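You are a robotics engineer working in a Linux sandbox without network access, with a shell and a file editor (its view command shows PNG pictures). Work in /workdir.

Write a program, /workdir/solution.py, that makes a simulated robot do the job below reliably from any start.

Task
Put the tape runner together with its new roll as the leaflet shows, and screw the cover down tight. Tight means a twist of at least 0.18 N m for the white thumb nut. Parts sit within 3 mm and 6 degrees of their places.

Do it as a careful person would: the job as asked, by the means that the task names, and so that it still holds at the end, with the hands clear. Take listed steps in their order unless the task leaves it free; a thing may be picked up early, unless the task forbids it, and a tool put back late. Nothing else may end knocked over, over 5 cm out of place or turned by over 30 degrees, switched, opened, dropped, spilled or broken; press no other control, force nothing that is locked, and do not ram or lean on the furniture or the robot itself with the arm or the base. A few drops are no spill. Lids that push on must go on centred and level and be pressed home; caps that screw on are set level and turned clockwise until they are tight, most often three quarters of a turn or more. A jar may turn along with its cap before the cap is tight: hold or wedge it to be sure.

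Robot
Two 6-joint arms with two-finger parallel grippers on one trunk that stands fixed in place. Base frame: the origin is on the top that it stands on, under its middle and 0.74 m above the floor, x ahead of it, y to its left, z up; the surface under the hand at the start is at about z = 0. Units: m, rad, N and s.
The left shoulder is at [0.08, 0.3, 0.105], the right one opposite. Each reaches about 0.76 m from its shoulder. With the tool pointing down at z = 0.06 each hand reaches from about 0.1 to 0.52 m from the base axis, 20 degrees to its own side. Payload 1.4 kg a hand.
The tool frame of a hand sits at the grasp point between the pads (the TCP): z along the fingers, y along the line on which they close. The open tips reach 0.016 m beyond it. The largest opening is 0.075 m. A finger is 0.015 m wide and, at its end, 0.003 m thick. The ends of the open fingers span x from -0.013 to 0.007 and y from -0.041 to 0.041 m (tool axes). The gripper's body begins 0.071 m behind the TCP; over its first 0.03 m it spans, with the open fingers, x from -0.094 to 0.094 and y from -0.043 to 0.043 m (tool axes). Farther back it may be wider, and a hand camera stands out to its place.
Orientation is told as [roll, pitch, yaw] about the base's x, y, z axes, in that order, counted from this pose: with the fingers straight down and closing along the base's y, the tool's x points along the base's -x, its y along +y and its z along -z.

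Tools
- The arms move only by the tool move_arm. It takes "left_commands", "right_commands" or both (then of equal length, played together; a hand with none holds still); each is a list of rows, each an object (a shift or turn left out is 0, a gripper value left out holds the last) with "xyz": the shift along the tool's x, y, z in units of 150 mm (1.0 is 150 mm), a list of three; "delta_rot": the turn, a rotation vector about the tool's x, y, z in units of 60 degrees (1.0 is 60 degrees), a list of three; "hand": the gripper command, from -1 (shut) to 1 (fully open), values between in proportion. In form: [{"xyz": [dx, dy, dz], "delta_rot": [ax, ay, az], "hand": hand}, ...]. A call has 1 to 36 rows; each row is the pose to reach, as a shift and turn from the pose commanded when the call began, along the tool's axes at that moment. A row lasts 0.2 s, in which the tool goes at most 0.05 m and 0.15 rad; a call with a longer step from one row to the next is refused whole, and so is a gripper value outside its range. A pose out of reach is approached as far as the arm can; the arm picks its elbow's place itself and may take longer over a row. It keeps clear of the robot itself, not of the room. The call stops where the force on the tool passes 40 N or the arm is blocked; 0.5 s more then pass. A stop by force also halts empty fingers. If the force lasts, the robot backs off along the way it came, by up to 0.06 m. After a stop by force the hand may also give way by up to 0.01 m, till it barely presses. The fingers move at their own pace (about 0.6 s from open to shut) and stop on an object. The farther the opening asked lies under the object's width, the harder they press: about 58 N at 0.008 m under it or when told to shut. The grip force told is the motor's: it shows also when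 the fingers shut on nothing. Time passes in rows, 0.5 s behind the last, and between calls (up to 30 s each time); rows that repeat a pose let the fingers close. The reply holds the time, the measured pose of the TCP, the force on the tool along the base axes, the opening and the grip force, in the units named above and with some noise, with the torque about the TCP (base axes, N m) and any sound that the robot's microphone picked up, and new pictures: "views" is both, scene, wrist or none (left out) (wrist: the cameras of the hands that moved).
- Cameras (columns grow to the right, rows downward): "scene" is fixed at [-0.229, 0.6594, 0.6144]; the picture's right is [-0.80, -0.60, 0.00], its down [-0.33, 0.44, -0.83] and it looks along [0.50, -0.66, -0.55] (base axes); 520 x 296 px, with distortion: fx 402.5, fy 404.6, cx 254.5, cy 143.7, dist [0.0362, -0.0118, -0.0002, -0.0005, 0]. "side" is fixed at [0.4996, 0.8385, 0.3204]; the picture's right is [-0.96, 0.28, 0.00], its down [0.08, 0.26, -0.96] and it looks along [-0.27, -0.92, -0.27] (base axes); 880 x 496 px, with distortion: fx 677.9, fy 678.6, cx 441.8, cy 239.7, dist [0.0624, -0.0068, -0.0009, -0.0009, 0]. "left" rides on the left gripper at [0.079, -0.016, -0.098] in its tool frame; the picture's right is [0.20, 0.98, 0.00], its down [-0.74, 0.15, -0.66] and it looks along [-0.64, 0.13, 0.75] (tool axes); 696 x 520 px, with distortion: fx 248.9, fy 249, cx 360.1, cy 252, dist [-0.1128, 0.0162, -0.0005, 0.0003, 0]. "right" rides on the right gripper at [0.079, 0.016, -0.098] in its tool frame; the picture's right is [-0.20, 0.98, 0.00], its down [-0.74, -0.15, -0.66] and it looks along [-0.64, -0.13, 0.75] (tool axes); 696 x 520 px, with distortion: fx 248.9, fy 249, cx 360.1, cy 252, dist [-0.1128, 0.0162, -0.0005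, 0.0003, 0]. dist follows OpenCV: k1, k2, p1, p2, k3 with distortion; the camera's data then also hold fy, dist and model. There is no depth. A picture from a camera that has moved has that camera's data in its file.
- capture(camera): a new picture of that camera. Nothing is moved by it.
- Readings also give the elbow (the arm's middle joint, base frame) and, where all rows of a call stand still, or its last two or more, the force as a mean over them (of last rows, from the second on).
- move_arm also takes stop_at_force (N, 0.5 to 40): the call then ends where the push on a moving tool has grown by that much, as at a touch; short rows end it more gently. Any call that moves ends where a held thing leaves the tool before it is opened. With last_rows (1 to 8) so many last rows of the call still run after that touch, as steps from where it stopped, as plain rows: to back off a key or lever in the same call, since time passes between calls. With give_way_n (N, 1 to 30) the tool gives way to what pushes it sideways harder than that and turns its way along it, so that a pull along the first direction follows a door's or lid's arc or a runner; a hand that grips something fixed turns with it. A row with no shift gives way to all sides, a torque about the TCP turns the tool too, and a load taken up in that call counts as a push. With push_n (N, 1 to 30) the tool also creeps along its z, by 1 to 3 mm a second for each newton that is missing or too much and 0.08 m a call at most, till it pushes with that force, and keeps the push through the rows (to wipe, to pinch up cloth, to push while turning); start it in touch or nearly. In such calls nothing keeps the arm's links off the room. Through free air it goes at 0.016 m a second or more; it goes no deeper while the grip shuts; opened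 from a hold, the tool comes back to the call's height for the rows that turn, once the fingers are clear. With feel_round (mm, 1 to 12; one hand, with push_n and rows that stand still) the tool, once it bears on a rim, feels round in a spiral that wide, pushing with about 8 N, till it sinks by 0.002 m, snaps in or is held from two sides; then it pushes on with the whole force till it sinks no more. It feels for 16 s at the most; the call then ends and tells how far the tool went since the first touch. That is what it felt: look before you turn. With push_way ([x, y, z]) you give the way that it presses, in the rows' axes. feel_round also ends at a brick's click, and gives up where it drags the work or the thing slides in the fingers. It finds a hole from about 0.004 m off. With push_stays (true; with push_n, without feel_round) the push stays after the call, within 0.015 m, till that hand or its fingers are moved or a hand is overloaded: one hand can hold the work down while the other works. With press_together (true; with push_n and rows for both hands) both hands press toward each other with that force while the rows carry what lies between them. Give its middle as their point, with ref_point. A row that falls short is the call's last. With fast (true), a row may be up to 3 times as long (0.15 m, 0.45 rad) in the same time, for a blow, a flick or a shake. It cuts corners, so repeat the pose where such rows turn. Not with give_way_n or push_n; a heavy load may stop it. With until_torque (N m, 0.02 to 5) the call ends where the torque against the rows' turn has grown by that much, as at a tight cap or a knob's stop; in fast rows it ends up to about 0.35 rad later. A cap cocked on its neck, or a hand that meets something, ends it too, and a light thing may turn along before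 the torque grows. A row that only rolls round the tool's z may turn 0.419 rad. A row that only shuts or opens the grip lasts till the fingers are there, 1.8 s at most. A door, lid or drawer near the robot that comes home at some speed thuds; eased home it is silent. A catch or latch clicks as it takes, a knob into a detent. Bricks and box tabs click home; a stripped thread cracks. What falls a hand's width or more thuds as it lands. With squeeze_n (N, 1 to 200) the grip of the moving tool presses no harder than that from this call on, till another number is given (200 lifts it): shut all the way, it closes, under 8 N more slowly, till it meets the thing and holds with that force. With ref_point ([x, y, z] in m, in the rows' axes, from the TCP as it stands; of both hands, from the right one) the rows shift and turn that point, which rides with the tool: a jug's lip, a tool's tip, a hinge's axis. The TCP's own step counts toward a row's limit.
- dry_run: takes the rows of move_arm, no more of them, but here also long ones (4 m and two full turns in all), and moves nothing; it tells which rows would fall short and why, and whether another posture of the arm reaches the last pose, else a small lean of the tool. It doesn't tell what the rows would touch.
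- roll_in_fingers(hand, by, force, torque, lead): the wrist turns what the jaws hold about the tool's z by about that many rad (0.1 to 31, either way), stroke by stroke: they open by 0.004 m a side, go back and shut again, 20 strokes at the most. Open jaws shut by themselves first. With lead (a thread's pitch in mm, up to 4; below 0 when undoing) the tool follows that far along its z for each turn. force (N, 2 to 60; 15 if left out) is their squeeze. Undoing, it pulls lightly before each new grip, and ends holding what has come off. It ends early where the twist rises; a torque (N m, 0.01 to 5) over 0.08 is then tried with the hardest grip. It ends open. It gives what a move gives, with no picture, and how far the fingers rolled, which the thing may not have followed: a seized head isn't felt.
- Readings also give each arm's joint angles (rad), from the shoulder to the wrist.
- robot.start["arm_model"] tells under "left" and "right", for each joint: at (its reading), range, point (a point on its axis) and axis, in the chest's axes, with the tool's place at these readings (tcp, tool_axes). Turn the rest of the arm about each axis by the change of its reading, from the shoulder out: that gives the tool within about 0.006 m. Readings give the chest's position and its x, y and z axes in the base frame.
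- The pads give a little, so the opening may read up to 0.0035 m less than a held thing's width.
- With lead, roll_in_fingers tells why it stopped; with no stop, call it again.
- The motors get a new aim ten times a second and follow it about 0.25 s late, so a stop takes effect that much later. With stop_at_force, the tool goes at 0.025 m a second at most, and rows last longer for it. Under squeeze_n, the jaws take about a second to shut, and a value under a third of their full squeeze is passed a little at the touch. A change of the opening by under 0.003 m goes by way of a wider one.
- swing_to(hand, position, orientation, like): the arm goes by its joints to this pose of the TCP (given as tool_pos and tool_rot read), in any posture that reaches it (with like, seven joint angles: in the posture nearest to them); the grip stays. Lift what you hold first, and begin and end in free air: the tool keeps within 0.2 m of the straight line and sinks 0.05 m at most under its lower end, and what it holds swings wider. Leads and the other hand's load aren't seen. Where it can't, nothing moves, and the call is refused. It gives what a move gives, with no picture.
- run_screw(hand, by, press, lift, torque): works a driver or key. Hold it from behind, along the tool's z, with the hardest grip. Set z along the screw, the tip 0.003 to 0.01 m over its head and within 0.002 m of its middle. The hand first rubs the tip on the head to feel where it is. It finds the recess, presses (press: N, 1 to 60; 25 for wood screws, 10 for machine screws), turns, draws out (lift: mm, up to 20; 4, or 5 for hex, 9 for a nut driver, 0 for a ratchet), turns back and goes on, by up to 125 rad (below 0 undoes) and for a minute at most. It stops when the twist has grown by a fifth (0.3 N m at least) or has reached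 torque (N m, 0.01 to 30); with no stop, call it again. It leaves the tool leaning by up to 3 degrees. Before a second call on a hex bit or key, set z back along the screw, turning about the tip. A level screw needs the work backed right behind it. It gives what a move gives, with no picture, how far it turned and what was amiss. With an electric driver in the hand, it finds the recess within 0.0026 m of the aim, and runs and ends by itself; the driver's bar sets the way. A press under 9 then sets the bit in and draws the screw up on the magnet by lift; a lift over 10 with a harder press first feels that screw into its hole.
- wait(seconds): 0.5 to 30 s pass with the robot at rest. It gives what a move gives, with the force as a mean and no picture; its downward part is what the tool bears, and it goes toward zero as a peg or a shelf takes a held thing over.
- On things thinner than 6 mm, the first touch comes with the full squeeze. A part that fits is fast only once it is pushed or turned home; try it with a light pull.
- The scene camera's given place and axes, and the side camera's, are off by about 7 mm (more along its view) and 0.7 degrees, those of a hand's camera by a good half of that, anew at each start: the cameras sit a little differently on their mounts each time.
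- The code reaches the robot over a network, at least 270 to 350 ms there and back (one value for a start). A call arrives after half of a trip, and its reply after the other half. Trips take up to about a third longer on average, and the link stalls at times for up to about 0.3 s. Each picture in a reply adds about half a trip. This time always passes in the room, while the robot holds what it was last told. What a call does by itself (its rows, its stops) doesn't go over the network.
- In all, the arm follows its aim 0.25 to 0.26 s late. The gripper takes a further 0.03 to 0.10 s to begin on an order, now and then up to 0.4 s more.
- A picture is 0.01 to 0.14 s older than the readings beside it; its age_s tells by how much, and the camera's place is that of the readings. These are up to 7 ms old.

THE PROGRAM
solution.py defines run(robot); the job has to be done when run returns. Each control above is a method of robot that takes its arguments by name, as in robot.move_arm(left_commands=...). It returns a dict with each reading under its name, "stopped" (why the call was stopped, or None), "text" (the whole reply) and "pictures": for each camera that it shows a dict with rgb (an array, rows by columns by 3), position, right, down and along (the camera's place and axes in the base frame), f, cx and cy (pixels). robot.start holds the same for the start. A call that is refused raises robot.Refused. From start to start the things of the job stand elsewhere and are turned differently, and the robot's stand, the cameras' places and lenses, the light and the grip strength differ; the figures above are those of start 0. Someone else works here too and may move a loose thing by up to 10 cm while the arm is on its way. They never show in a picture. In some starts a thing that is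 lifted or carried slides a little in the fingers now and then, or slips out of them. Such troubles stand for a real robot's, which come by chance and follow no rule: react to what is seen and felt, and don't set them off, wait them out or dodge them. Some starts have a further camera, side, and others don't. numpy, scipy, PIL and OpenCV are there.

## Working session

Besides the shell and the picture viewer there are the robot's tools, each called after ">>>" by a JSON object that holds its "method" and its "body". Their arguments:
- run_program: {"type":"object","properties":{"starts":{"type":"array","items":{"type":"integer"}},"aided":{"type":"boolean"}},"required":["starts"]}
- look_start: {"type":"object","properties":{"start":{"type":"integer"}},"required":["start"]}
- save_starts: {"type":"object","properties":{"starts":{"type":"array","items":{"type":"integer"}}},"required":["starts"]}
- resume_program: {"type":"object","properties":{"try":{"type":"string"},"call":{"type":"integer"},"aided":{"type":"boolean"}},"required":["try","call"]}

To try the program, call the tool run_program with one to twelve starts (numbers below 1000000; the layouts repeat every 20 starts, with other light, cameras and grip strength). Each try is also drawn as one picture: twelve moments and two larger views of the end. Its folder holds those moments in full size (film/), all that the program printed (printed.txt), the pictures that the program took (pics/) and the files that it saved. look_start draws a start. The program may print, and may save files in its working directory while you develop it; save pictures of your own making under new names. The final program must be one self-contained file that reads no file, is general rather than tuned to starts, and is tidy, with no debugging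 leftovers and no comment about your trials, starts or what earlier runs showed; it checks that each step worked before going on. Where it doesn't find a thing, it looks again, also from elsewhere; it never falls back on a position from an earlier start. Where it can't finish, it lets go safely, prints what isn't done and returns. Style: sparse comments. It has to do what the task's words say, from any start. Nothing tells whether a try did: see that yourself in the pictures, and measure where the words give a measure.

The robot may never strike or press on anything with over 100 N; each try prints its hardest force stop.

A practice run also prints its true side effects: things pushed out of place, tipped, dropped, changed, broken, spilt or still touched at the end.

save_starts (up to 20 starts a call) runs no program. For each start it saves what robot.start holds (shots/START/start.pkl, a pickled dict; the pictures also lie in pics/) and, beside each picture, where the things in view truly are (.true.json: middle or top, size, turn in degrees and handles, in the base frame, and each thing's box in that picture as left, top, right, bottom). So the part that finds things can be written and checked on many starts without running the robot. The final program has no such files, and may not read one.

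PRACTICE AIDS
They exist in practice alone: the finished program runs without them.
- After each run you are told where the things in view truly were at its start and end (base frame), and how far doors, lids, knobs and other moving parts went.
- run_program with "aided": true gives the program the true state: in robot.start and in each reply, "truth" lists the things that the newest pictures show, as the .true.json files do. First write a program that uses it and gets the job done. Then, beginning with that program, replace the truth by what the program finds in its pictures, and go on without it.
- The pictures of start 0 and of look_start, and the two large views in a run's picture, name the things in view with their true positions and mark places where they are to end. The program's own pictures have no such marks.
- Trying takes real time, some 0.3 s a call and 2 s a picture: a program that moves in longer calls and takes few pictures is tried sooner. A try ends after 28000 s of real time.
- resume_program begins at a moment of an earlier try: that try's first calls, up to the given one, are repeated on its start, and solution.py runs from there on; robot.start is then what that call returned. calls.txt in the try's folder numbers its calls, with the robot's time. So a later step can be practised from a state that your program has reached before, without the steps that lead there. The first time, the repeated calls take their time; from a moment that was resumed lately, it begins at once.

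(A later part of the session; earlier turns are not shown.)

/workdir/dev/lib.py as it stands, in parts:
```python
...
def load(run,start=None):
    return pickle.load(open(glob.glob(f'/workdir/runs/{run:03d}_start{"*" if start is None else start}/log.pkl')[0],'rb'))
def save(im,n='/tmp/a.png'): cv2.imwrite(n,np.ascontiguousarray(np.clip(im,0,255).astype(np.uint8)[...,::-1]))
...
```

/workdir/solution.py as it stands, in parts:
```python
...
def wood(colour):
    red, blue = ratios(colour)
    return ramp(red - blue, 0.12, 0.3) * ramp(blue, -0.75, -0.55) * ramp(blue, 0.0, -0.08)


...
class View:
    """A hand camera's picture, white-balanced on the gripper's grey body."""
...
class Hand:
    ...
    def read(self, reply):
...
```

View /workdir/runs/036_start216/film.png

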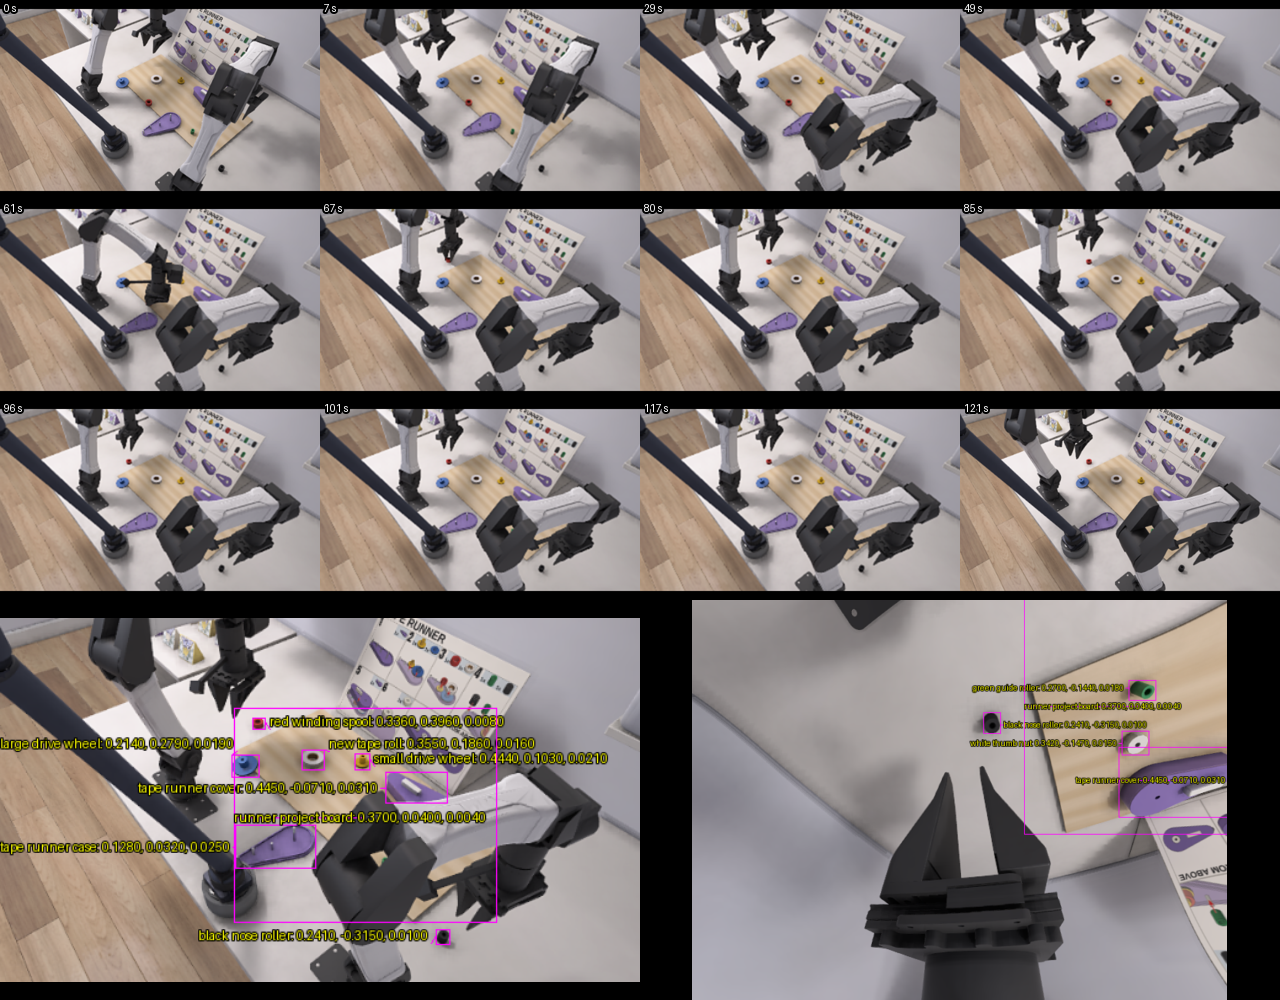

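View /workdir/runs/036_start217/film.png

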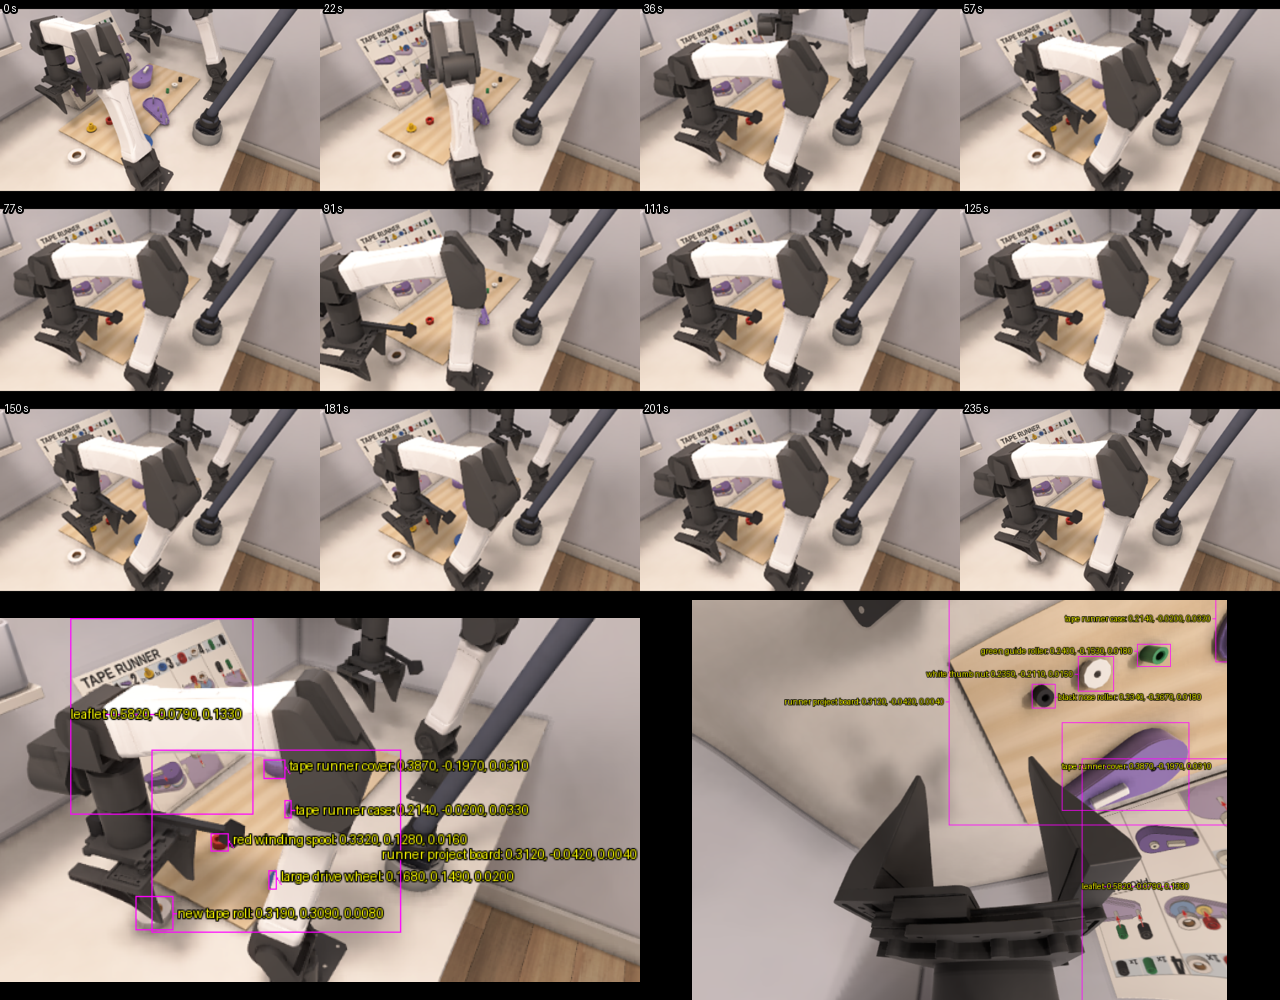

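```bash
cd /workdir; cat dev/lib.py; cat runs/036_start217/pics/002_left.json; cat dev/t_survey2.py
```

```text
import glob,pickle,os
for _f in sorted(glob.glob('/workdir/src/[a-y]_*.py')): exec(compile(open(_f).read(),_f,'exec'))
def load(run,start=None):
    return pickle.load(open(glob.glob(f'/workdir/runs/{run:03d}_start{"*" if start is None else start}/log.pkl')[0],'rb'))
def save(im,n='/tmp/a.png'): cv2.imwrite(n,np.ascontiguousarray(np.clip(im,0,255).astype(np.uint8)[...,::-1]))
def zoom(a,s): return cv2.resize(a,None,fx=s,fy=s,interpolation=cv2.INTER_CUBIC)
def tile(ims,n):
    h=max(i.shape[0] for i in ims);w=max(i.shape[1] for i in ims)
    ims=[np.pad(i,((0,h-i.shape[0]),(0,w-i.shape[1]),(0,0))) for i in ims]
    while len(ims)%n: ims.append(ims[0]*0)
    return np.vstack([np.hstack(ims[i:i+n]) for i in range(0,len(ims),n)])
def crop(v,traces,size=300,label='',pad=8,raw=False):
    p=np.vstack([t.uv for t in traces]);c=(p.min(0)+p.max(0))/2;r=(p.max(0)-p.min(0)).max()/2+pad;s=size/2/r
    M=np.array([[-s,0,size/2+s*c[0]],[0,-s,size/2+s*c[1]]])
    im=np.clip(cv2.warpAffine(v.image,M,(size,size),flags=cv2.INTER_CUBIC),0,255).astype(np.uint8)
    for t in [] if raw else traces:
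        off,w=v.find_edges(t.uv,t.normal,1.5,t.rule)
        for u,o,ww in zip(t.uv,off,w):
            cv2.circle(im,tuple(((M@np.r_[u,1])*16).astype(int)),16,((0,255,0) if t.telling else (0,255,255)) if ww>0 and abs(o)<.6 else (255,0,0),-1,cv2.LINE_AA,4)
    cv2.putText(im,label,(2,12),0,.42,(0,0,0),3);cv2.putText(im,label,(2,12),0,.42,(255,255,255));return im
def pic(p):
    if not isinstance(p['rgb'],bytes): return p
    im=cv2.imdecode(np.frombuffer(p['rgb'],np.uint8),1);return {**p,'rgb':im[...,::-1].copy() if p.get('bgr') else im}
class Stub:
    def __init__(s,start): s.start=start
NAMES={'cover':'runner cover','case':'runner case','large wheel':'large','small wheel':'small','tape roll':'new tape','spool':'red','guide roller':'green','nose roller':'black','thumb nut':'nut','board':'board'}
def tru(truth,name):
    t=[x for x in truth if NAMES[name] in x['name']];return t[0] if t else None
def overlay(sc,hand,view,things=None,s=1):
    im=np.clip(zoom(view.image,s),0,255).astype(np.uint8)
    for t in things or [sc.board]+sc.things:
        if not t.known: continue
        for tr in trace_shape(view,inv(hand.pose@hand.mount)@t.pose,t.shape,sc.blockers(hand,t))[0]:
            off,w=view.find_edges(tr.uv,tr.normal,1.5,tr.rule)
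            for u,o,ww in zip(tr.uv,off,w):
                cv2.circle(im,tuple((((u+.5)*s-.5)*16).astype(int)),12,((0,255,0) if tr.telling else (0,255,255)) if ww>0 and abs(o)<.8 else (255,0,0),-1,cv2.LINE_AA,4)
    return np.ascontiguousarray(im[::-1,::-1])
_rec=open('/workdir/dev/rec.py').read()
exec(_rec[:_rec.index('class _Rec')])
class Run:
    def __init__(s,run,start=None):
        s.dir=os.path.dirname(glob.glob(f'/workdir/runs/{run:03d}_start{"*" if start is None else start}/log.pkl')[0])
        s.log=pickle.load(open(s.dir+'/log.pkl','rb'));s.states=pickle.load(open(s.dir+'/states.pkl','rb'))
        st=s.log[0][2];s.sc=Assembler(Stub(st))
        for h in s.sc.hands: h.lens=View(pic(st['pictures'][h.side]))
    def at(s,n):
        "state just before picture n is studied"
        _restore(s.sc,s.states[n]);side=s.log[n][1]['camera']
        return s.sc,s.sc.hands[side=='right'],View(pic(s.log[n][2]['pictures'][side]))
    def thing(s,name): return next(t for t in s.sc.things+[s.sc.board] if t.name.startswith(name))
    def show(s,n,name,size=400,pad=25,raw=False):
        sc,h,v=s.at(n);t=s.thing(name);f=sc.measure(h,v,t)
        tr=trace_shape(v,f.T,t.shape,sc.blockers(h,t))[0]
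        if not tr: tr=trace_shape(v,f.T,t.shape,[])[0]
        return crop(v,tr,size,f'{n} q{f.quality:.2f} sc{f.score:.2f} sh{f.share:.2f} n{f.count}',pad,raw)
restore=_restore
{"position": [0.2174, 0.1473, 0.2292], "right": [0.5436, 0.8391, -0.021], "down": [0.5925, -0.3659, 0.7177], "along": [0.5945, -0.4026, -0.6961], "f": 248.9, "cx": 360.1, "cy": 252.0, "fy": 249.0, "dist": [-0.1128, 0.0162, -0.0005, 0.0003, 0], "model": "radial", "age_s": 0.108}# replay the first survey of recorded runs; argv: part (0/1), old?
exec(open('/workdir/dev/lib.py').read())
import sys,time
np.set_printoptions(precision=1,suppress=True,linewidth=200)
class Replay:
    def __init__(s,log):
        s.log,s.n=log,0;s.start={**log[0][2],'pictures':{k:pic(p) for k,p in log[0][2]['pictures'].items()}}
    def move_arm(s,**k): s.n+=1;assert s.log[s.n][0]=='move_arm';return s.log[s.n][2]
    def capture(s,camera): s.n+=1;assert s.log[s.n][0]=='capture';return {'pictures':{camera:pic(s.log[s.n][2]['pictures'][camera])}}
seen={}
for f in sorted(glob.glob('/workdir/runs/02[456789]*/log.pkl')+glob.glob('/workdir/runs/03*/log.pkl')): seen[int(f.split('start')[1].split('/')[0])]=f
tot=0
for s in sorted(seen)[int(sys.argv[1])::2]:
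    log=pickle.load(open(seen[s],'rb'));sc=Assembler(Replay(log));T={}
    for l in log[:9]:
        for t in l[2].get('truth') or []: T.setdefault(t['name'],t)
    T=list(T.values())
    if not T: continue
    try: sc.survey()
    except Setback as e: print(s,e);continue
    d={t.name:t.middle-tru(T,t.name)['centre'] for t in sc.things+[sc.board] if t.known and tru(T,t.name)}
    m=np.median(list(d.values()),0);m[2]=0;tot+=len(d)
    print(s,'missing',[t.name for t in sc.things if not t.known],'wrong',[(k,round(norm(v-m)*1000)) for k,v in d.items() if norm((v-m)[:2])>.008],flush=True)
print('found',tot)
```

```bash
cd /workdir; export OMP_NUM_THREADS=1; python - <<'E'
import json,numpy as np,cv2
from PIL import Image
exec(open('solution.py').read())
def pic(p):
    d=json.load(open(p+'.json'));d['rgb']=np.array(Image.open(p+'.png').convert('RGB'));return d
rows=[]
for n in ['002_left','005_left','007_right','010_right']:
    d=pic('runs/036_start217/pics/'+n);v=View(d)
    c=int(v.centre[0]);print(n,d['rgb'][-45:-5,c-25:c+25].mean((0,1)))
    w=wood(v.image)
    rows.append(np.hstack([d['rgb'],np.clip(v.image,0,255),np.dstack([w*255]*3)]).astype(np.uint8))
Image.fromarray(cv2.resize(np.vstack(rows),None,fx=.6,fy=.6,interpolation=cv2.INTER_AREA)).save('/tmp/a.png')
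E
```

```text
002_left [113.4515 105.3005 100.126 ]
005_left [106.1375  99.914   97.118 ]
007_right [33.926  30.1515 29.051 ]
010_right [36.7455 32.857  31.535 ]
```

View /tmp/a.png

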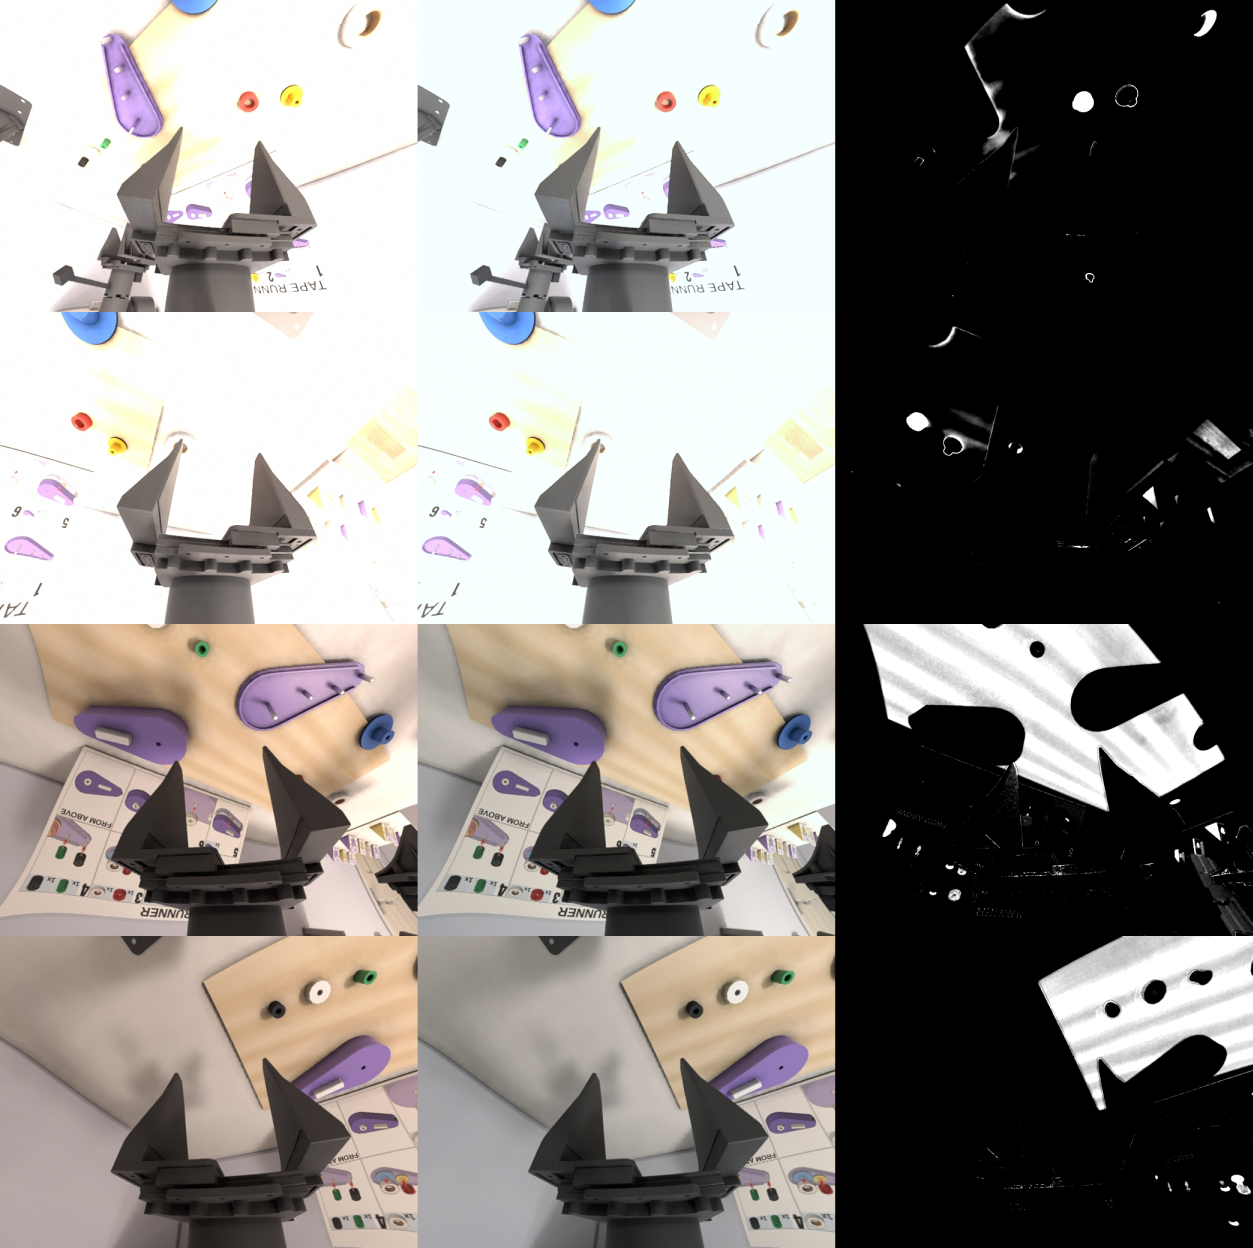

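```bash
cd /workdir; export OMP_NUM_THREADS=1; python - <<'E'
import json,numpy as np,cv2,glob,re
from PIL import Image
def im(p): return np.array(Image.open(p).convert('RGB'))
for p in sorted(glob.glob('runs/036_start217/pics/*_left.png'))[:14]:
    a=im(p);print(p[-12:],a[-45:-5,335:385].mean().round(),np.median(a),(a.min(-1)>250).mean().round(2))
out=[]
seen=set()
for d in sorted(glob.glob('runs/*_start*'))+sorted(glob.glob('shots/*')):
    s=int(re.findall(r'\d+',d)[-1])
    if s in seen: continue
    for side in ('left','right'):
        ps=sorted(glob.glob(d+f'/pics/*{side}.png'))
        if not ps: continue
        seen.add(s)
        a=im(ps[0]);b=im(ps[min(1,len(ps)-1)])
        out.append((s,side,a[-45:-5,335:385].mean().round(),np.median(a),a.mean().round(),(a.min(-1)>250).mean().round(2),np.median(b),(b.min(-1)>250).mean().round(2),len(ps)))
out.sort(key=lambda r:-r[2])
print(len(seen),'starts')
for r in out[:25]: print(*r)
print('..')
for r in out[-8:]: print(*r)
ims=[cv2.resize(im(f'runs/036_start217/pics/000_{n}.png'),(600,440)) for n in ('left','right','scene','side')]
Image.fromarray(np.vstack([np.hstack(ims[:2]),np.hstack(ims[2:])])).save('/tmp/a.png')
E
```

```text
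000_left.png 116.0 255.0 0.74
002_left.png 106.0 254.0 0.69
005_left.png 101.0 255.0 0.73
015_left.png 105.0 254.0 0.65
017_left.png 106.0 254.0 0.69
020_left.png 91.0 255.0 0.75
022_left.png 93.0 254.0 0.69
037_left.png 101.0 254.0 0.63
040_left.png 106.0 254.0 0.69
042_left.png 90.0 255.0 0.74
045_left.png 90.0 254.0 0.67
060_left.png 110.0 254.0 0.67
062_left.png 104.0 254.0 0.68
065_left.png 84.0 254.0 0.68
95 starts
217 left 116.0 255.0 231.0 0.74 254.0 0.69 31
94 left 85.0 240.0 204.0 0.37 219.0 0.15 53
12 left 74.0 207.0 182.0 0.0 207.0 0.0 1
50 left 73.0 217.0 193.0 0.22 192.0 0.01 46
40 left 72.0 214.0 191.0 0.12 197.0 0.0 65
75 left 72.0 206.0 185.0 0.01 158.0 0.0 3
224 left 71.0 222.0 196.0 0.23 204.0 0.03 88
42 left 70.0 212.0 190.0 0.19 201.0 0.05 89
114 left 68.0 216.0 187.0 0.0 199.0 0.03 64
91 left 67.0 207.0 187.0 0.15 175.0 0.0 82
0 left 65.0 203.0 182.0 0.0 185.0 0.0 3
67 left 64.0 205.0 184.0 0.14 210.0 0.07 73
80 left 64.0 206.0 185.0 0.0 185.0 0.0 65
83 left 64.0 194.0 178.0 0.01 173.0 0.0 93
99 left 64.0 196.0 181.0 0.05 187.0 0.0 71
15 left 63.0 181.0 162.0 0.0 181.0 0.0 1
96 left 62.0 207.0 183.0 0.06 185.0 0.0 40
93 left 62.0 185.0 168.0 0.0 188.0 0.06 58
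201 left 62.0 203.0 183.0 0.05 162.0 0.0 98
43 left 62.0 190.0 176.0 0.03 188.0 0.0 105
52 left 61.0 201.0 179.0 0.0 163.0 0.0 30
6 left 61.0 234.0 197.0 0.25 234.0 0.25 1
9 left 60.0 192.0 174.0 0.0 192.0 0.0 1
85 left 59.0 195.0 178.0 0.01 177.0 0.0 42
87 left 59.0 196.0 174.0 0.0 175.0 0.0 67
..
65 right 34.0 117.0 109.0 0.0 127.0 0.0 62
98 right 34.0 139.0 126.0 0.0 147.0 0.0 47
84 right 33.0 156.0 139.0 0.0 173.0 0.0 24
44 right 32.0 147.0 131.0 0.0 144.0 0.0 13
218 right 32.0 137.0 125.0 0.0 147.0 0.0 44
91 right 31.0 151.0 134.0 0.0 165.0 0.0 31
71 right 30.0 178.0 161.0 0.0 170.0 0.0 36
206 right 29.0 125.0 112.0 0.0 146.0 0.0 46
```

View /tmp/a.png

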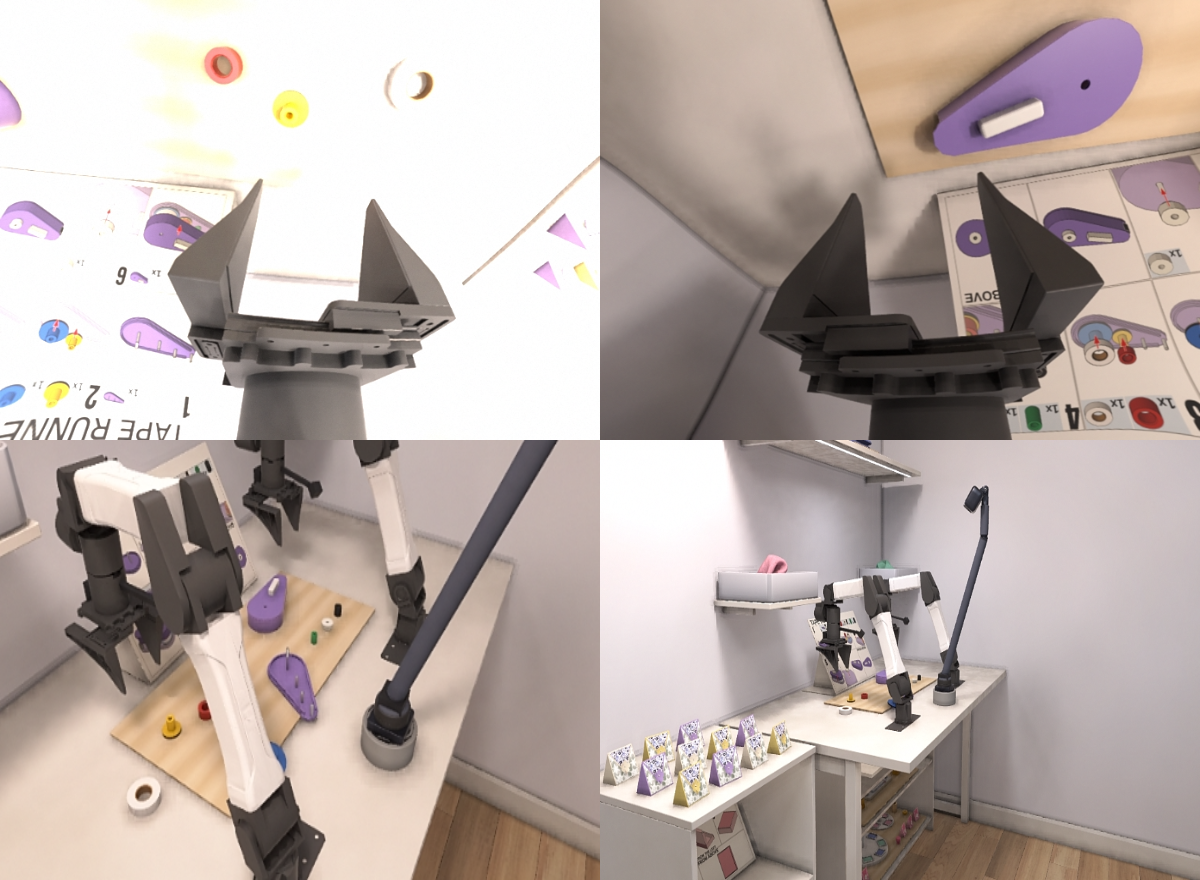

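>>> {"method": "save_starts", "body": {"starts": [1000,1001,1002,1003,1004,1005,1006,1007,1008,1009,1010,1011,1012,1013,1014,1015,1016,1017,1018,1019]}}

```text
shots/1000: start.pkl, pics/000_scene.true.json, pics/000_right.true.json, pics/000_left.true.json, pics/000_side.true.json
shots/1001: start.pkl, pics/000_scene.true.json, pics/000_right.true.json, pics/000_left.true.json, pics/000_side.true.json
shots/1002: start.pkl, pics/000_scene.true.json, pics/000_right.true.json, pics/000_left.true.json, pics/000_side.true.json
shots/1003: start.pkl, pics/000_scene.true.json, pics/000_right.true.json, pics/000_left.true.json, pics/000_side.true.json
shots/1004: start.pkl, pics/000_scene.true.json, pics/000_right.true.json, pics/000_left.true.json, pics/000_side.true.json
shots/1005: start.pkl, pics/000_scene.true.json, pics/000_right.true.json, pics/000_left.true.json, pics/000_side.true.json
shots/1006: start.pkl, pics/000_scene.true.json, pics/000_right.true.json, pics/000_left.true.json, pics/000_side.true.json
shots/1007: start.pkl, pics/000_scene.true.json, pics/000_right.true.json, pics/000_left.true.json, pics/000_side.true.json
shots/1008: start.pkl, pics/000_scene.true.json, pics/000_right.true.json, pics/000_left.true.json, pics/000_side.true.json
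shots/1009: start.pkl, pics/000_scene.true.json, pics/000_right.true.json, pics/000_left.true.json, pics/000_side.true.json
shots/1010: start.pkl, pics/000_scene.true.json, pics/000_right.true.json, pics/000_left.true.json, pics/000_side.true.json
shots/1011: start.pkl, pics/000_scene.true.json, pics/000_right.true.json, pics/000_left.true.json, pics/000_side.true.json
shots/1012: start.pkl, pics/000_scene.true.json, pics/000_right.true.json, pics/000_left.true.json, pics/000_side.true.json
shots/1013: start.pkl, pics/000_scene.true.json, pics/000_right.true.json, pics/000_left.true.json, pics/000_side.true.json
shots/1014: start.pkl, pics/000_scene.true.json, pics/000_right.true.json, pics/000_left.true.json, pics/000_side.true.json
shots/1015: start.pkl, pics/000_scene.true.json, pics/000_right.true.json, pics/000_left.true.json, pics/000_side.true.json
shots/1016: start.pkl, pics/000_scene.true.json, pics/000_right.true.json, pics/000_left.true.json, pics/000_side.true.json
shots/1017: start.pkl, pics/000_scene.true.json, pics/000_right.true.json, pics/000_left.true.json, pics/000_side.true.json
shots/1018: start.pkl, pics/000_scene.true.json, pics/000_right.true.json, pics/000_left.true.json, pics/000_side.true.json
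shots/1019: start.pkl, pics/000_scene.true.json, pics/000_right.true.json, pics/000_left.true.json, pics/000_side.true.json
```

>>> {"method": "save_starts", "body": {"starts": [1020,1021,1022,1023,1024,1025,1026,1027,1028,1029,1030,1031,1032,1033,1034,1035,1036,1037,1038,1039]}}

```text
shots/1020: start.pkl, pics/000_scene.true.json, pics/000_right.true.json, pics/000_left.true.json, pics/000_side.true.json
shots/1021: start.pkl, pics/000_scene.true.json, pics/000_right.true.json, pics/000_left.true.json, pics/000_side.true.json
shots/1022: start.pkl, pics/000_scene.true.json, pics/000_right.true.json, pics/000_left.true.json, pics/000_side.true.json
shots/1023: start.pkl, pics/000_scene.true.json, pics/000_right.true.json, pics/000_left.true.json, pics/000_side.true.json
shots/1024: start.pkl, pics/000_scene.true.json, pics/000_right.true.json, pics/000_left.true.json, pics/000_side.true.json
shots/1025: start.pkl, pics/000_scene.true.json, pics/000_right.true.json, pics/000_left.true.json, pics/000_side.true.json
shots/1026: start.pkl, pics/000_scene.true.json, pics/000_right.true.json, pics/000_left.true.json, pics/000_side.true.json
shots/1027: start.pkl, pics/000_scene.true.json, pics/000_right.true.json, pics/000_left.true.json, pics/000_side.true.json
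shots/1028: start.pkl, pics/000_scene.true.json, pics/000_right.true.json, pics/000_left.true.json, pics/000_side.true.json
shots/1029: start.pkl, pics/000_scene.true.json, pics/000_right.true.json, pics/000_left.true.json, pics/000_side.true.json
shots/1030: start.pkl, pics/000_scene.true.json, pics/000_right.true.json, pics/000_left.true.json, pics/000_side.true.json
shots/1031: start.pkl, pics/000_scene.true.json, pics/000_right.true.json, pics/000_left.true.json, pics/000_side.true.json
shots/1032: start.pkl, pics/000_scene.true.json, pics/000_right.true.json, pics/000_left.true.json, pics/000_side.true.json
shots/1033: start.pkl, pics/000_scene.true.json, pics/000_right.true.json, pics/000_left.true.json, pics/000_side.true.json
shots/1034: start.pkl, pics/000_scene.true.json, pics/000_right.true.json, pics/000_left.true.json, pics/000_side.true.json
shots/1035: start.pkl, pics/000_scene.true.json, pics/000_right.true.json, pics/000_left.true.json, pics/000_side.true.json
shots/1036: start.pkl, pics/000_scene.true.json, pics/000_right.true.json, pics/000_left.true.json, pics/000_side.true.json
shots/1037: start.pkl, pics/000_scene.true.json, pics/000_right.true.json, pics/000_left.true.json, pics/000_side.true.json
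shots/1038: start.pkl, pics/000_scene.true.json, pics/000_right.true.json, pics/000_left.true.json, pics/000_side.true.json
shots/1039: start.pkl, pics/000_scene.true.json, pics/000_right.true.json, pics/000_left.true.json, pics/000_side.true.json
```

>>> {"method": "save_starts", "body": {"starts": [1040,1041,1042,1043,1044,1045,1046,1047,1048,1049,1050,1051,1052,1053,1054,1055,1056,1057,1058,1059]}}

```text
shots/1040: start.pkl, pics/000_scene.true.json, pics/000_right.true.json, pics/000_left.true.json, pics/000_side.true.json
shots/1041: start.pkl, pics/000_scene.true.json, pics/000_right.true.json, pics/000_left.true.json, pics/000_side.true.json
shots/1042: start.pkl, pics/000_scene.true.json, pics/000_right.true.json, pics/000_left.true.json, pics/000_side.true.json
shots/1043: start.pkl, pics/000_scene.true.json, pics/000_right.true.json, pics/000_left.true.json, pics/000_side.true.json
shots/1044: start.pkl, pics/000_scene.true.json, pics/000_right.true.json, pics/000_left.true.json, pics/000_side.true.json
shots/1045: start.pkl, pics/000_scene.true.json, pics/000_right.true.json, pics/000_left.true.json, pics/000_side.true.json
shots/1046: start.pkl, pics/000_scene.true.json, pics/000_right.true.json, pics/000_left.true.json, pics/000_side.true.json
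shots/1047: start.pkl, pics/000_scene.true.json, pics/000_right.true.json, pics/000_left.true.json, pics/000_side.true.json
shots/1048: start.pkl, pics/000_scene.true.json, pics/000_right.true.json, pics/000_left.true.json, pics/000_side.true.json
shots/1049: start.pkl, pics/000_scene.true.json, pics/000_right.true.json, pics/000_left.true.json, pics/000_side.true.json
shots/1050: start.pkl, pics/000_scene.true.json, pics/000_right.true.json, pics/000_left.true.json, pics/000_side.true.json
shots/1051: start.pkl, pics/000_scene.true.json, pics/000_right.true.json, pics/000_left.true.json, pics/000_side.true.json
shots/1052: start.pkl, pics/000_scene.true.json, pics/000_right.true.json, pics/000_left.true.json, pics/000_side.true.json
shots/1053: start.pkl, pics/000_scene.true.json, pics/000_right.true.json, pics/000_left.true.json, pics/000_side.true.json
shots/1054: start.pkl, pics/000_scene.true.json, pics/000_right.true.json, pics/000_left.true.json, pics/000_side.true.json
shots/1055: start.pkl, pics/000_scene.true.json, pics/000_right.true.json, pics/000_left.true.json, pics/000_side.true.json
shots/1056: start.pkl, pics/000_scene.true.json, pics/000_right.true.json, pics/000_left.true.json, pics/000_side.true.json
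shots/1057: start.pkl, pics/000_scene.true.json, pics/000_right.true.json, pics/000_left.true.json, pics/000_side.true.json
shots/1058: start.pkl, pics/000_scene.true.json, pics/000_right.true.json, pics/000_left.true.json, pics/000_side.true.json
shots/1059: start.pkl, pics/000_scene.true.json, pics/000_right.true.json, pics/000_left.true.json, pics/000_side.true.json
```

```bash
cd /workdir; cat dev/fitself.py | head -60; cat dev/fitself2.py | head -60; grep -ln "dry_run" dev/*.py; cat dev/t_pick.py; cat dev/rec.py
```

```text
from lib import *
import re,collections
from scipy.optimize import least_squares
np.set_printoptions(precision=1,suppress=True,linewidth=200)
R=Run(20,47);sc=R.sc;h=sc.hands[1];arm=h.arm
out,_=pickle.load(open('/workdir/runs/022_start47/dry.pkl','rb'))
why=collections.Counter();S=[];free=[]
for way,op,t in out:
    m=re.search(r'\(row (\d+): ([^;]*); short by ([\d.]+) m and ([\d.]+)',t)
    if not m: why['ok']+=1;continue
    k=int(m[1])-1;why[m[2],k==0]+=1
    if k==0: continue
    d=unit(way[0][:3,3]-way[1][:3,3]);T=shift(*d*min(float(m[3]),.006))@way[k]
    (S if 'body' in m[2] else free).append((T,op,float(m[3])))
print(why,len(S),np.percentile([s[2] for s in S],[0,10,50,90,100]))
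D=[]
for T,op,_ in S:
    q=arm.inverse(T)[0];X,r=h.balls(q);own=cdist(X[15:],X[:7])-r[15:,None]-r[:7]-.018
    i,j=np.unravel_index(own.argmin(),own.shape);D.append((i,j,own.min()*1000,op))
D=np.array(D)
for key in sorted({(int(a),int(b)) for a,b in D[:,:2]}):
    m=(D[:,0]==key[0])&(D[:,1]==key[1]);print(key,m.sum(),np.percentile(D[m,2],[0,25,50,75,100]))
pickle.dump((S,free),open('/tmp/self.pkl','wb'))
print(arm.points*1000,BALLS*1000)
from lib import *
from scipy.optimize import least_squares
np.set_printoptions(precision=1,suppress=True,linewidth=200)
R=Run(20,47);sc=R.sc;h=sc.hands[1];arm=h.arm
S,_=pickle.load(open('/tmp/self.pkl','rb'))
Ts=np.array([s[0] for s in S]);op=np.array([s[1] for s in S]);P=np.array([arm.forward(arm.inverse(T)[0])[2] for T in Ts])
az=np.arctan2(Ts[:,1,3]+.3,Ts[:,0,3]-.06)
def seg(X,a,b):
    d=b-a;t=np.clip(((X-a[:,None])*d[:,None]).sum(2)/(d*d).sum(1)[:,None],0,1);return norm(X-a[:,None]-t[...,None]*d[:,None],axis=2)
def model(p,full=False):
    B=p[10:].reshape(-1,4)*MM;B=np.vstack([B[:3],B[3:],B[3:]*[1,-1,1,1]])
    X=np.einsum('nij,bj->nbi',Ts[:,:3,:3],B[:,:3])+Ts[:,None,:3,3]
    one=np.ones((len(Ts),1));L=X-[.06,-.3,0]
    d=np.stack([norm(L-np.clip(L,-p[[0,3,6]]*MM,p[[0,3,6]]*MM),axis=2)-.02, seg(X,P[:,1],P[:,2])-p[1]*MM, seg(X,one*[p[4]*MM,0,0],one*[p[4]*MM,0,.6])-p[2]*MM,
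      seg(X,P[:,0]*[1,1,0],P[:,0]*[1,1,0]+[0,0,p[7]*MM])-p[5]*MM],-1)-B[:,3,None]
    d=d.reshape(len(d),-1)*1000
    return (d.min(1),d.argmin(1)) if full else d.min(1)
p0=np.r_[30,38,60,90,30,40,10,60,0,0,83,16,-145,30, 79,16,-98,20, -43,0,-140,35, -72,-20,-85,28,-5,-34,-64,23,-30,-45,-48,22,0,-22,-9,15]
best=None;rng=np.random.default_rng(0)
for k in range(25):
    st=(p0 if best is None or k%2 else best.x)+rng.normal(0,8,len(p0))*(k>0)
    r=least_squares(lambda p:np.r_[model(p),.1*(p-p0)],st,loss='soft_l1',f_scale=2,max_nfev=50)
    if best is None or r.cost<best.cost: best=r;print(k,r.cost)
p=best.x;e,w=model(p,True);print(p[:10]);print(p[10:].reshape(-1,4));print(np.percentile(e,[0,2,10,25,50,75,90,98,100]))
for key in np.unique(w): m=w==key;print(key//4,key%4,m.sum(),np.percentile(e[m],[0,25,50,75,100]))
for a in range(-50,85,15): m=(az>a*DEG)&(az<(a+15)*DEG);print(a,np.percentile(e[m],[0,10,50,90,100]))
for i in np.argsort(-abs(e))[:14]:
    T=Ts[i];print(f'{e[i]:.0f} az{az[i]/DEG:.0f} r{norm(T[:2,3]-[.06,-.3])*1000:.0f} z{T[2,3]*1000:.0f} relyaw{(heading(-T[:2,0])-az[i])/DEG:.0f} pitch{np.arcsin(T[2,0])/DEG:.0f}',w[i]//4,w[i]%4)
dev/x7.py
import sys
exec(open('/workdir/dev/lib.py').read())
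np.set_printoptions(precision=3,suppress=True)
R=Run(int(sys.argv[1]),int(sys.argv[2]))
sc=R.sc;k=[k for k in R.states if isinstance(k,tuple)][-1 if len(sys.argv)<6 else int(sys.argv[5])];restore(sc,R.states[k])
t=R.thing(sys.argv[3]);print(k,t.pose,t.stale,t.known,tilt(t.pose)/DEG,t.middle)
print(tru(R.log[k[1]][2]['truth'],t.name))
hand=sc.hands[sys.argv[4]=='r'];shape,T=t.shape,t.pose
obstacles, cloud = sc.obstacles(hand, t, others=False), hand_cloud(gape(shape))
own = Obstacles([(lifted(pose, 1), solid) for pose, solid in t.solids()])
yaws = np.arange(24) * 15 * DEG+ heading(T[2, :2])
print([(round(c,1),round(slant(G)/DEG)) for c,G in sc.pickups(hand,t)])
for pitch in sc.pitches(t):
  for k,yaw in enumerate(yaws):
    for back in (0,2*MM,4*MM):
        G=grasp(shape,yaw,pitch*DEG,back)
        if abs((T@G)[2,1])>.4: continue
        P=T@G;q,sl=hand.joints(P)
        if sl<0 or hand.headroom(q)<-.015: continue
        print(pitch,k,back,'roll %.2f'%P[2,1],'pitch %.0f yaw %.0f'%(np.arcsin(P[2,0])/DEG,heading(-P[:2,0])/DEG),'slack %.2f room %.3f strain %.1f %.1f'%(sl,hand.headroom(q),sc.strain(hand,P),sc.strain(hand,P,lifted(P,.025),P@shift(z=-HOVER))),'gap %.1f own %.1f'%(obstacles.gap(apply(P,cloud))/MM,own.gap(apply(lifted(P,1),cloud))/MM),'acc %.1f'%sc.access(hand,obstacles,cloud,P,.025))


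# ---- dev recorder
import pickle as _pickle, traceback as _tb, time as _time, sys as _sys
np.set_printoptions(precision=1,suppress=True,linewidth=200)
def _dump(sc):
    names={id(x):x.name for x in sc.things+[sc.board]};names.update({id(h):h.side for h in sc.hands});names[id(None)]=None
    return dict(cov=sc.filter.covariance.astype(np.float64).copy(),
        hands=[dict(offsets=h.offsets,play=h.play,base=h.base,q=h.q,aim=h.aim,mount=h.mount,load=names[id(h.load)],reply={k:v for k,v in h.reply.items() if k not in('pictures','truth','text')}) for h in sc.hands],
        things=[dict(parent=names[id(t.parent)],local=t.local,known=t.known,resting=t.resting,stale=t.stale,fallen=t.fallen) for t in sc.things+[sc.board]],
        extra={k:v for k,v in vars(sc).items() if isinstance(v,(bool,int,float,np.bool_,np.ndarray)) or k=='reserved'})
def _restore(sc,d):
    by={x.name:x for x in sc.things+[sc.board]};by.update({h.side:h for h in sc.hands});by[None]=None
    for h,s in zip(sc.hands,d['hands']):
        h.read(s['reply']);h.offsets,h.play,h.base,h.q,h.mount,h.load=s['offsets'],s['play'],s['base'],s['q'],s['mount'],by[s['load']];h.nudge(np.zeros(18));h.aim=s.get('aim',h.reading)
    for t,s in zip(sc.things+[sc.board],d['things']):
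        t.parent,t.local,t.known,t.resting=by[s['parent']],s['local'],s['known'],s['resting'];t.stale=s.get('stale',False);t.fallen=s.get('fallen',False)
    sc.filter.covariance=d['cov'].copy();vars(sc).update(d['extra'])
class _Rec:
    def __init__(s, robot):
        s._r=robot; s.start=robot.start; s.Refused=robot.Refused; s.log=[('start',{},s._strip(robot.start))]; s.n=0; s.states={}; s.sc=None
    def _strip(s, r):
        r=dict(r)
        if r.get('pictures'):
            r['pictures']={k:{**p,'rgb':cv2.imencode('.jpg',p['rgb'][...,::-1],[cv2.IMWRITE_JPEG_QUALITY,98,cv2.IMWRITE_JPEG_SAMPLING_FACTOR,cv2.IMWRITE_JPEG_SAMPLING_FACTOR_444])[1].tobytes(),'bgr':1} for k,p in r['pictures'].items() if k in('left','right')}
        return r
    def __getattr__(s, name):
        if name.startswith('_'): raise AttributeError(name)
        f=getattr(s._r,name)
        def call(**kw):
            r=f(**kw); s.n+=1; s.log.append((name,kw,s._strip(r)))
            if name=='capture' and s.sc: s.states[s.n]=_dump(s.sc)
            if name!='move_arm' and name!='capture': print('   ',s.n,name,kw,r['text'][:300].replace('\n',' '))
            return r
        return call
def _fmt(a):
    if isinstance(a,Thing): return a.name
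    if isinstance(a,Hand): return a.side
    if isinstance(a,float): return '%.4f'%a
    if isinstance(a,np.ndarray) and a.shape==(4,4): return str((a[:3,3]*1000).round())
    if isinstance(a,(bool,int,str)) or a is None: return str(a)
    if isinstance(a,tuple): return '('+','.join(map(_fmt,a))+')'
    return '.'
def _trace(cls,name,state=False):
    if not hasattr(cls,name): return
    f=getattr(cls,name)
    def g(self,*a,**k):
        REC.sc=self
        if state: REC.states[('at',REC.n)]=_dump(self)
        print(f'#{REC.n} {name}',*map(_fmt,a));return f(self,*a,**k)
    setattr(cls,name,g)
def _install():
    for n in 'survey take pick put_down release line_up hold take_case take_part clear recover snug stand_clear'.split(): _trace(Assembler,n)
    for n in 'fit_part present tighten step'.split(): _trace(Assembler,n,True)
    follow,accept,track,detect,transfer,grip=Hand.follow,Scene.accept,Scene.track,Scene.detect,Planner.transfer,Hand.grip
    def _follow(h,poses,*a,**k):
        r=follow(h,poses,*a,**k);e=poses[-1][:3,3]-h.pose[:3,3]
        m=''
        if h.load and h.load.name in SEATS and norm(REC.sc.misfit(h.load)[:2,3])<.02: x=untwist(REC.sc.misfit(h.load));m=f'misfit {x[:3]*1000} {x[3:]/DEG}'
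        print(f'   {REC.n} mv {h.side[0]} n{len(poses)} at {(h.pose[:3,3]*1000).round()} short {e*1000} {rotvec(poses[-1][:3,:3]@h.pose[:3,:3].T)/DEG} F{h.force} T{h.torque[2]:.2f} w{h.opening*1000:.1f} {(h.stopped or "")[:110]} {h.reply.get("sound") or ""} {m}');return r
    def _grip(h,*a,**k):
        grip(h,*a,**k);print(f'   {REC.n} grip {a} -> {h.opening*1000:.1f} F{h.force} {h.stopped or ""}')
    def _accept(s,h,t,fit):
        s._last=fit;accept(s,h,t,fit)
    def _track(s,h,v,t,wanted):
        b=inv(h.pose)@t.pose;s._last=None;r=track(s,h,v,t,wanted)
        if wanted:
            f=s._last or s.measure(h,v,t);a=inv(h.pose)@t.pose;m=''
            if t.name in SEATS and s.case.known and norm(s.misfit(t)[:2,3])<.02: x=untwist(s.misfit(t));m=f'misfit {x[:3]*1000} {x[3:]/DEG}'
            print(f'   {REC.n} see {t.name} {r} q{f.quality:.2f} sc{f.score:.2f} sh{f.share:.2f} su{f.surprise:.0f} d{(a[:3,3]-b[:3,3])*1000} {rotvec(a[:3,:3]@b[:3,:3].T)/DEG} tilt{tilt(t.pose)/DEG:.1f}{"r"*bool(t.resting)} {m}')
        return r
    def _detect(s,h,v,t,*a,**k):
        r=detect(s,h,v,t,*a,**k)
        if r: print(f'   {REC.n} detect {t.name} {(t.middle*1000).round()} tilt{tilt(t.pose)/DEG:.1f}{"r"*bool(t.resting)}')
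        return r
    def _transfer(s,t,*a,**k):
        t0=_time.process_time();r=transfer(s,t,*a,**k)
        if r[1]:
            P,Q=t.pose@r[2],r[3]@r[2]
            print(f'   plan {t.name} cost{r[0]:.1f} {r[1].side} pitch {np.arcsin(P[2,0])/DEG:.0f}->{np.arcsin(Q[2,0])/DEG:.0f} yaw {heading(-P[:2,0])/DEG:.0f}->{heading(-Q[:2,0])/DEG:.0f} to {_fmt(r[3])} {_time.process_time()-t0:.1f}s')
        else: print('   plan',t.name,'none')
        return r
    Hand.follow,Scene.accept,Scene.track,Scene.detect,Planner.transfer,Hand.grip=_follow,_accept,_track,_detect,_transfer,_grip
def _pic(p):
    if not isinstance(p['rgb'],bytes): return p
    im=cv2.imdecode(np.frombuffer(p['rgb'],np.uint8),1);return {**p,'rgb':im[...,::-1].copy() if p.get('bgr') else im}
def resumed(robot,folder,call):
    log=_pickle.load(open(f'/workdir/runs/{folder}/log.pkl','rb'));states=_pickle.load(open(f'/workdir/runs/{folder}/states.pkl','rb'))
    now=robot.start;st=dict(log[0][2]);st['pictures']={k:_pic(p) for k,p in st['pictures'].items()}
    robot.start=st;robot.log=log[:1]+[None]*call;robot.n=call
    sc=Assembler(robot)
    for h in sc.hands: h.lens=View(st['pictures'][h.side])
    _restore(sc,states[('at',call)] if ('at',call) in states else states[call]);robot.sc=sc
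    return sc
class _Tee:
    def __init__(s): s.lines=[]
    def write(s,x): s.lines.append(x)
    def flush(s): pass
_run=run
def run(robot):
    global REC
    REC=rec=_Rec(robot); t=_time.process_time();_install();out=_sys.stdout;_sys.stdout=tee=_Tee()
    try: _run(rec)
    except Exception: _tb.print_exc(file=_sys.stdout)
    _sys.stdout=out;text=''.join(tee.lines);open('trace.txt','w').write(text)
    print('\n'.join(l[:160] for l in text.split('\n') if l and l[0] not in '# ')[-900:])
    print('calls',rec.n,'pics',sum(1 for l in rec.log if l and l[0]=='capture'),'cpu',round(_time.process_time()-t))
    _pickle.dump(rec.log,open('log.pkl','wb'));_pickle.dump(rec.states,open('states.pkl','wb'))
```

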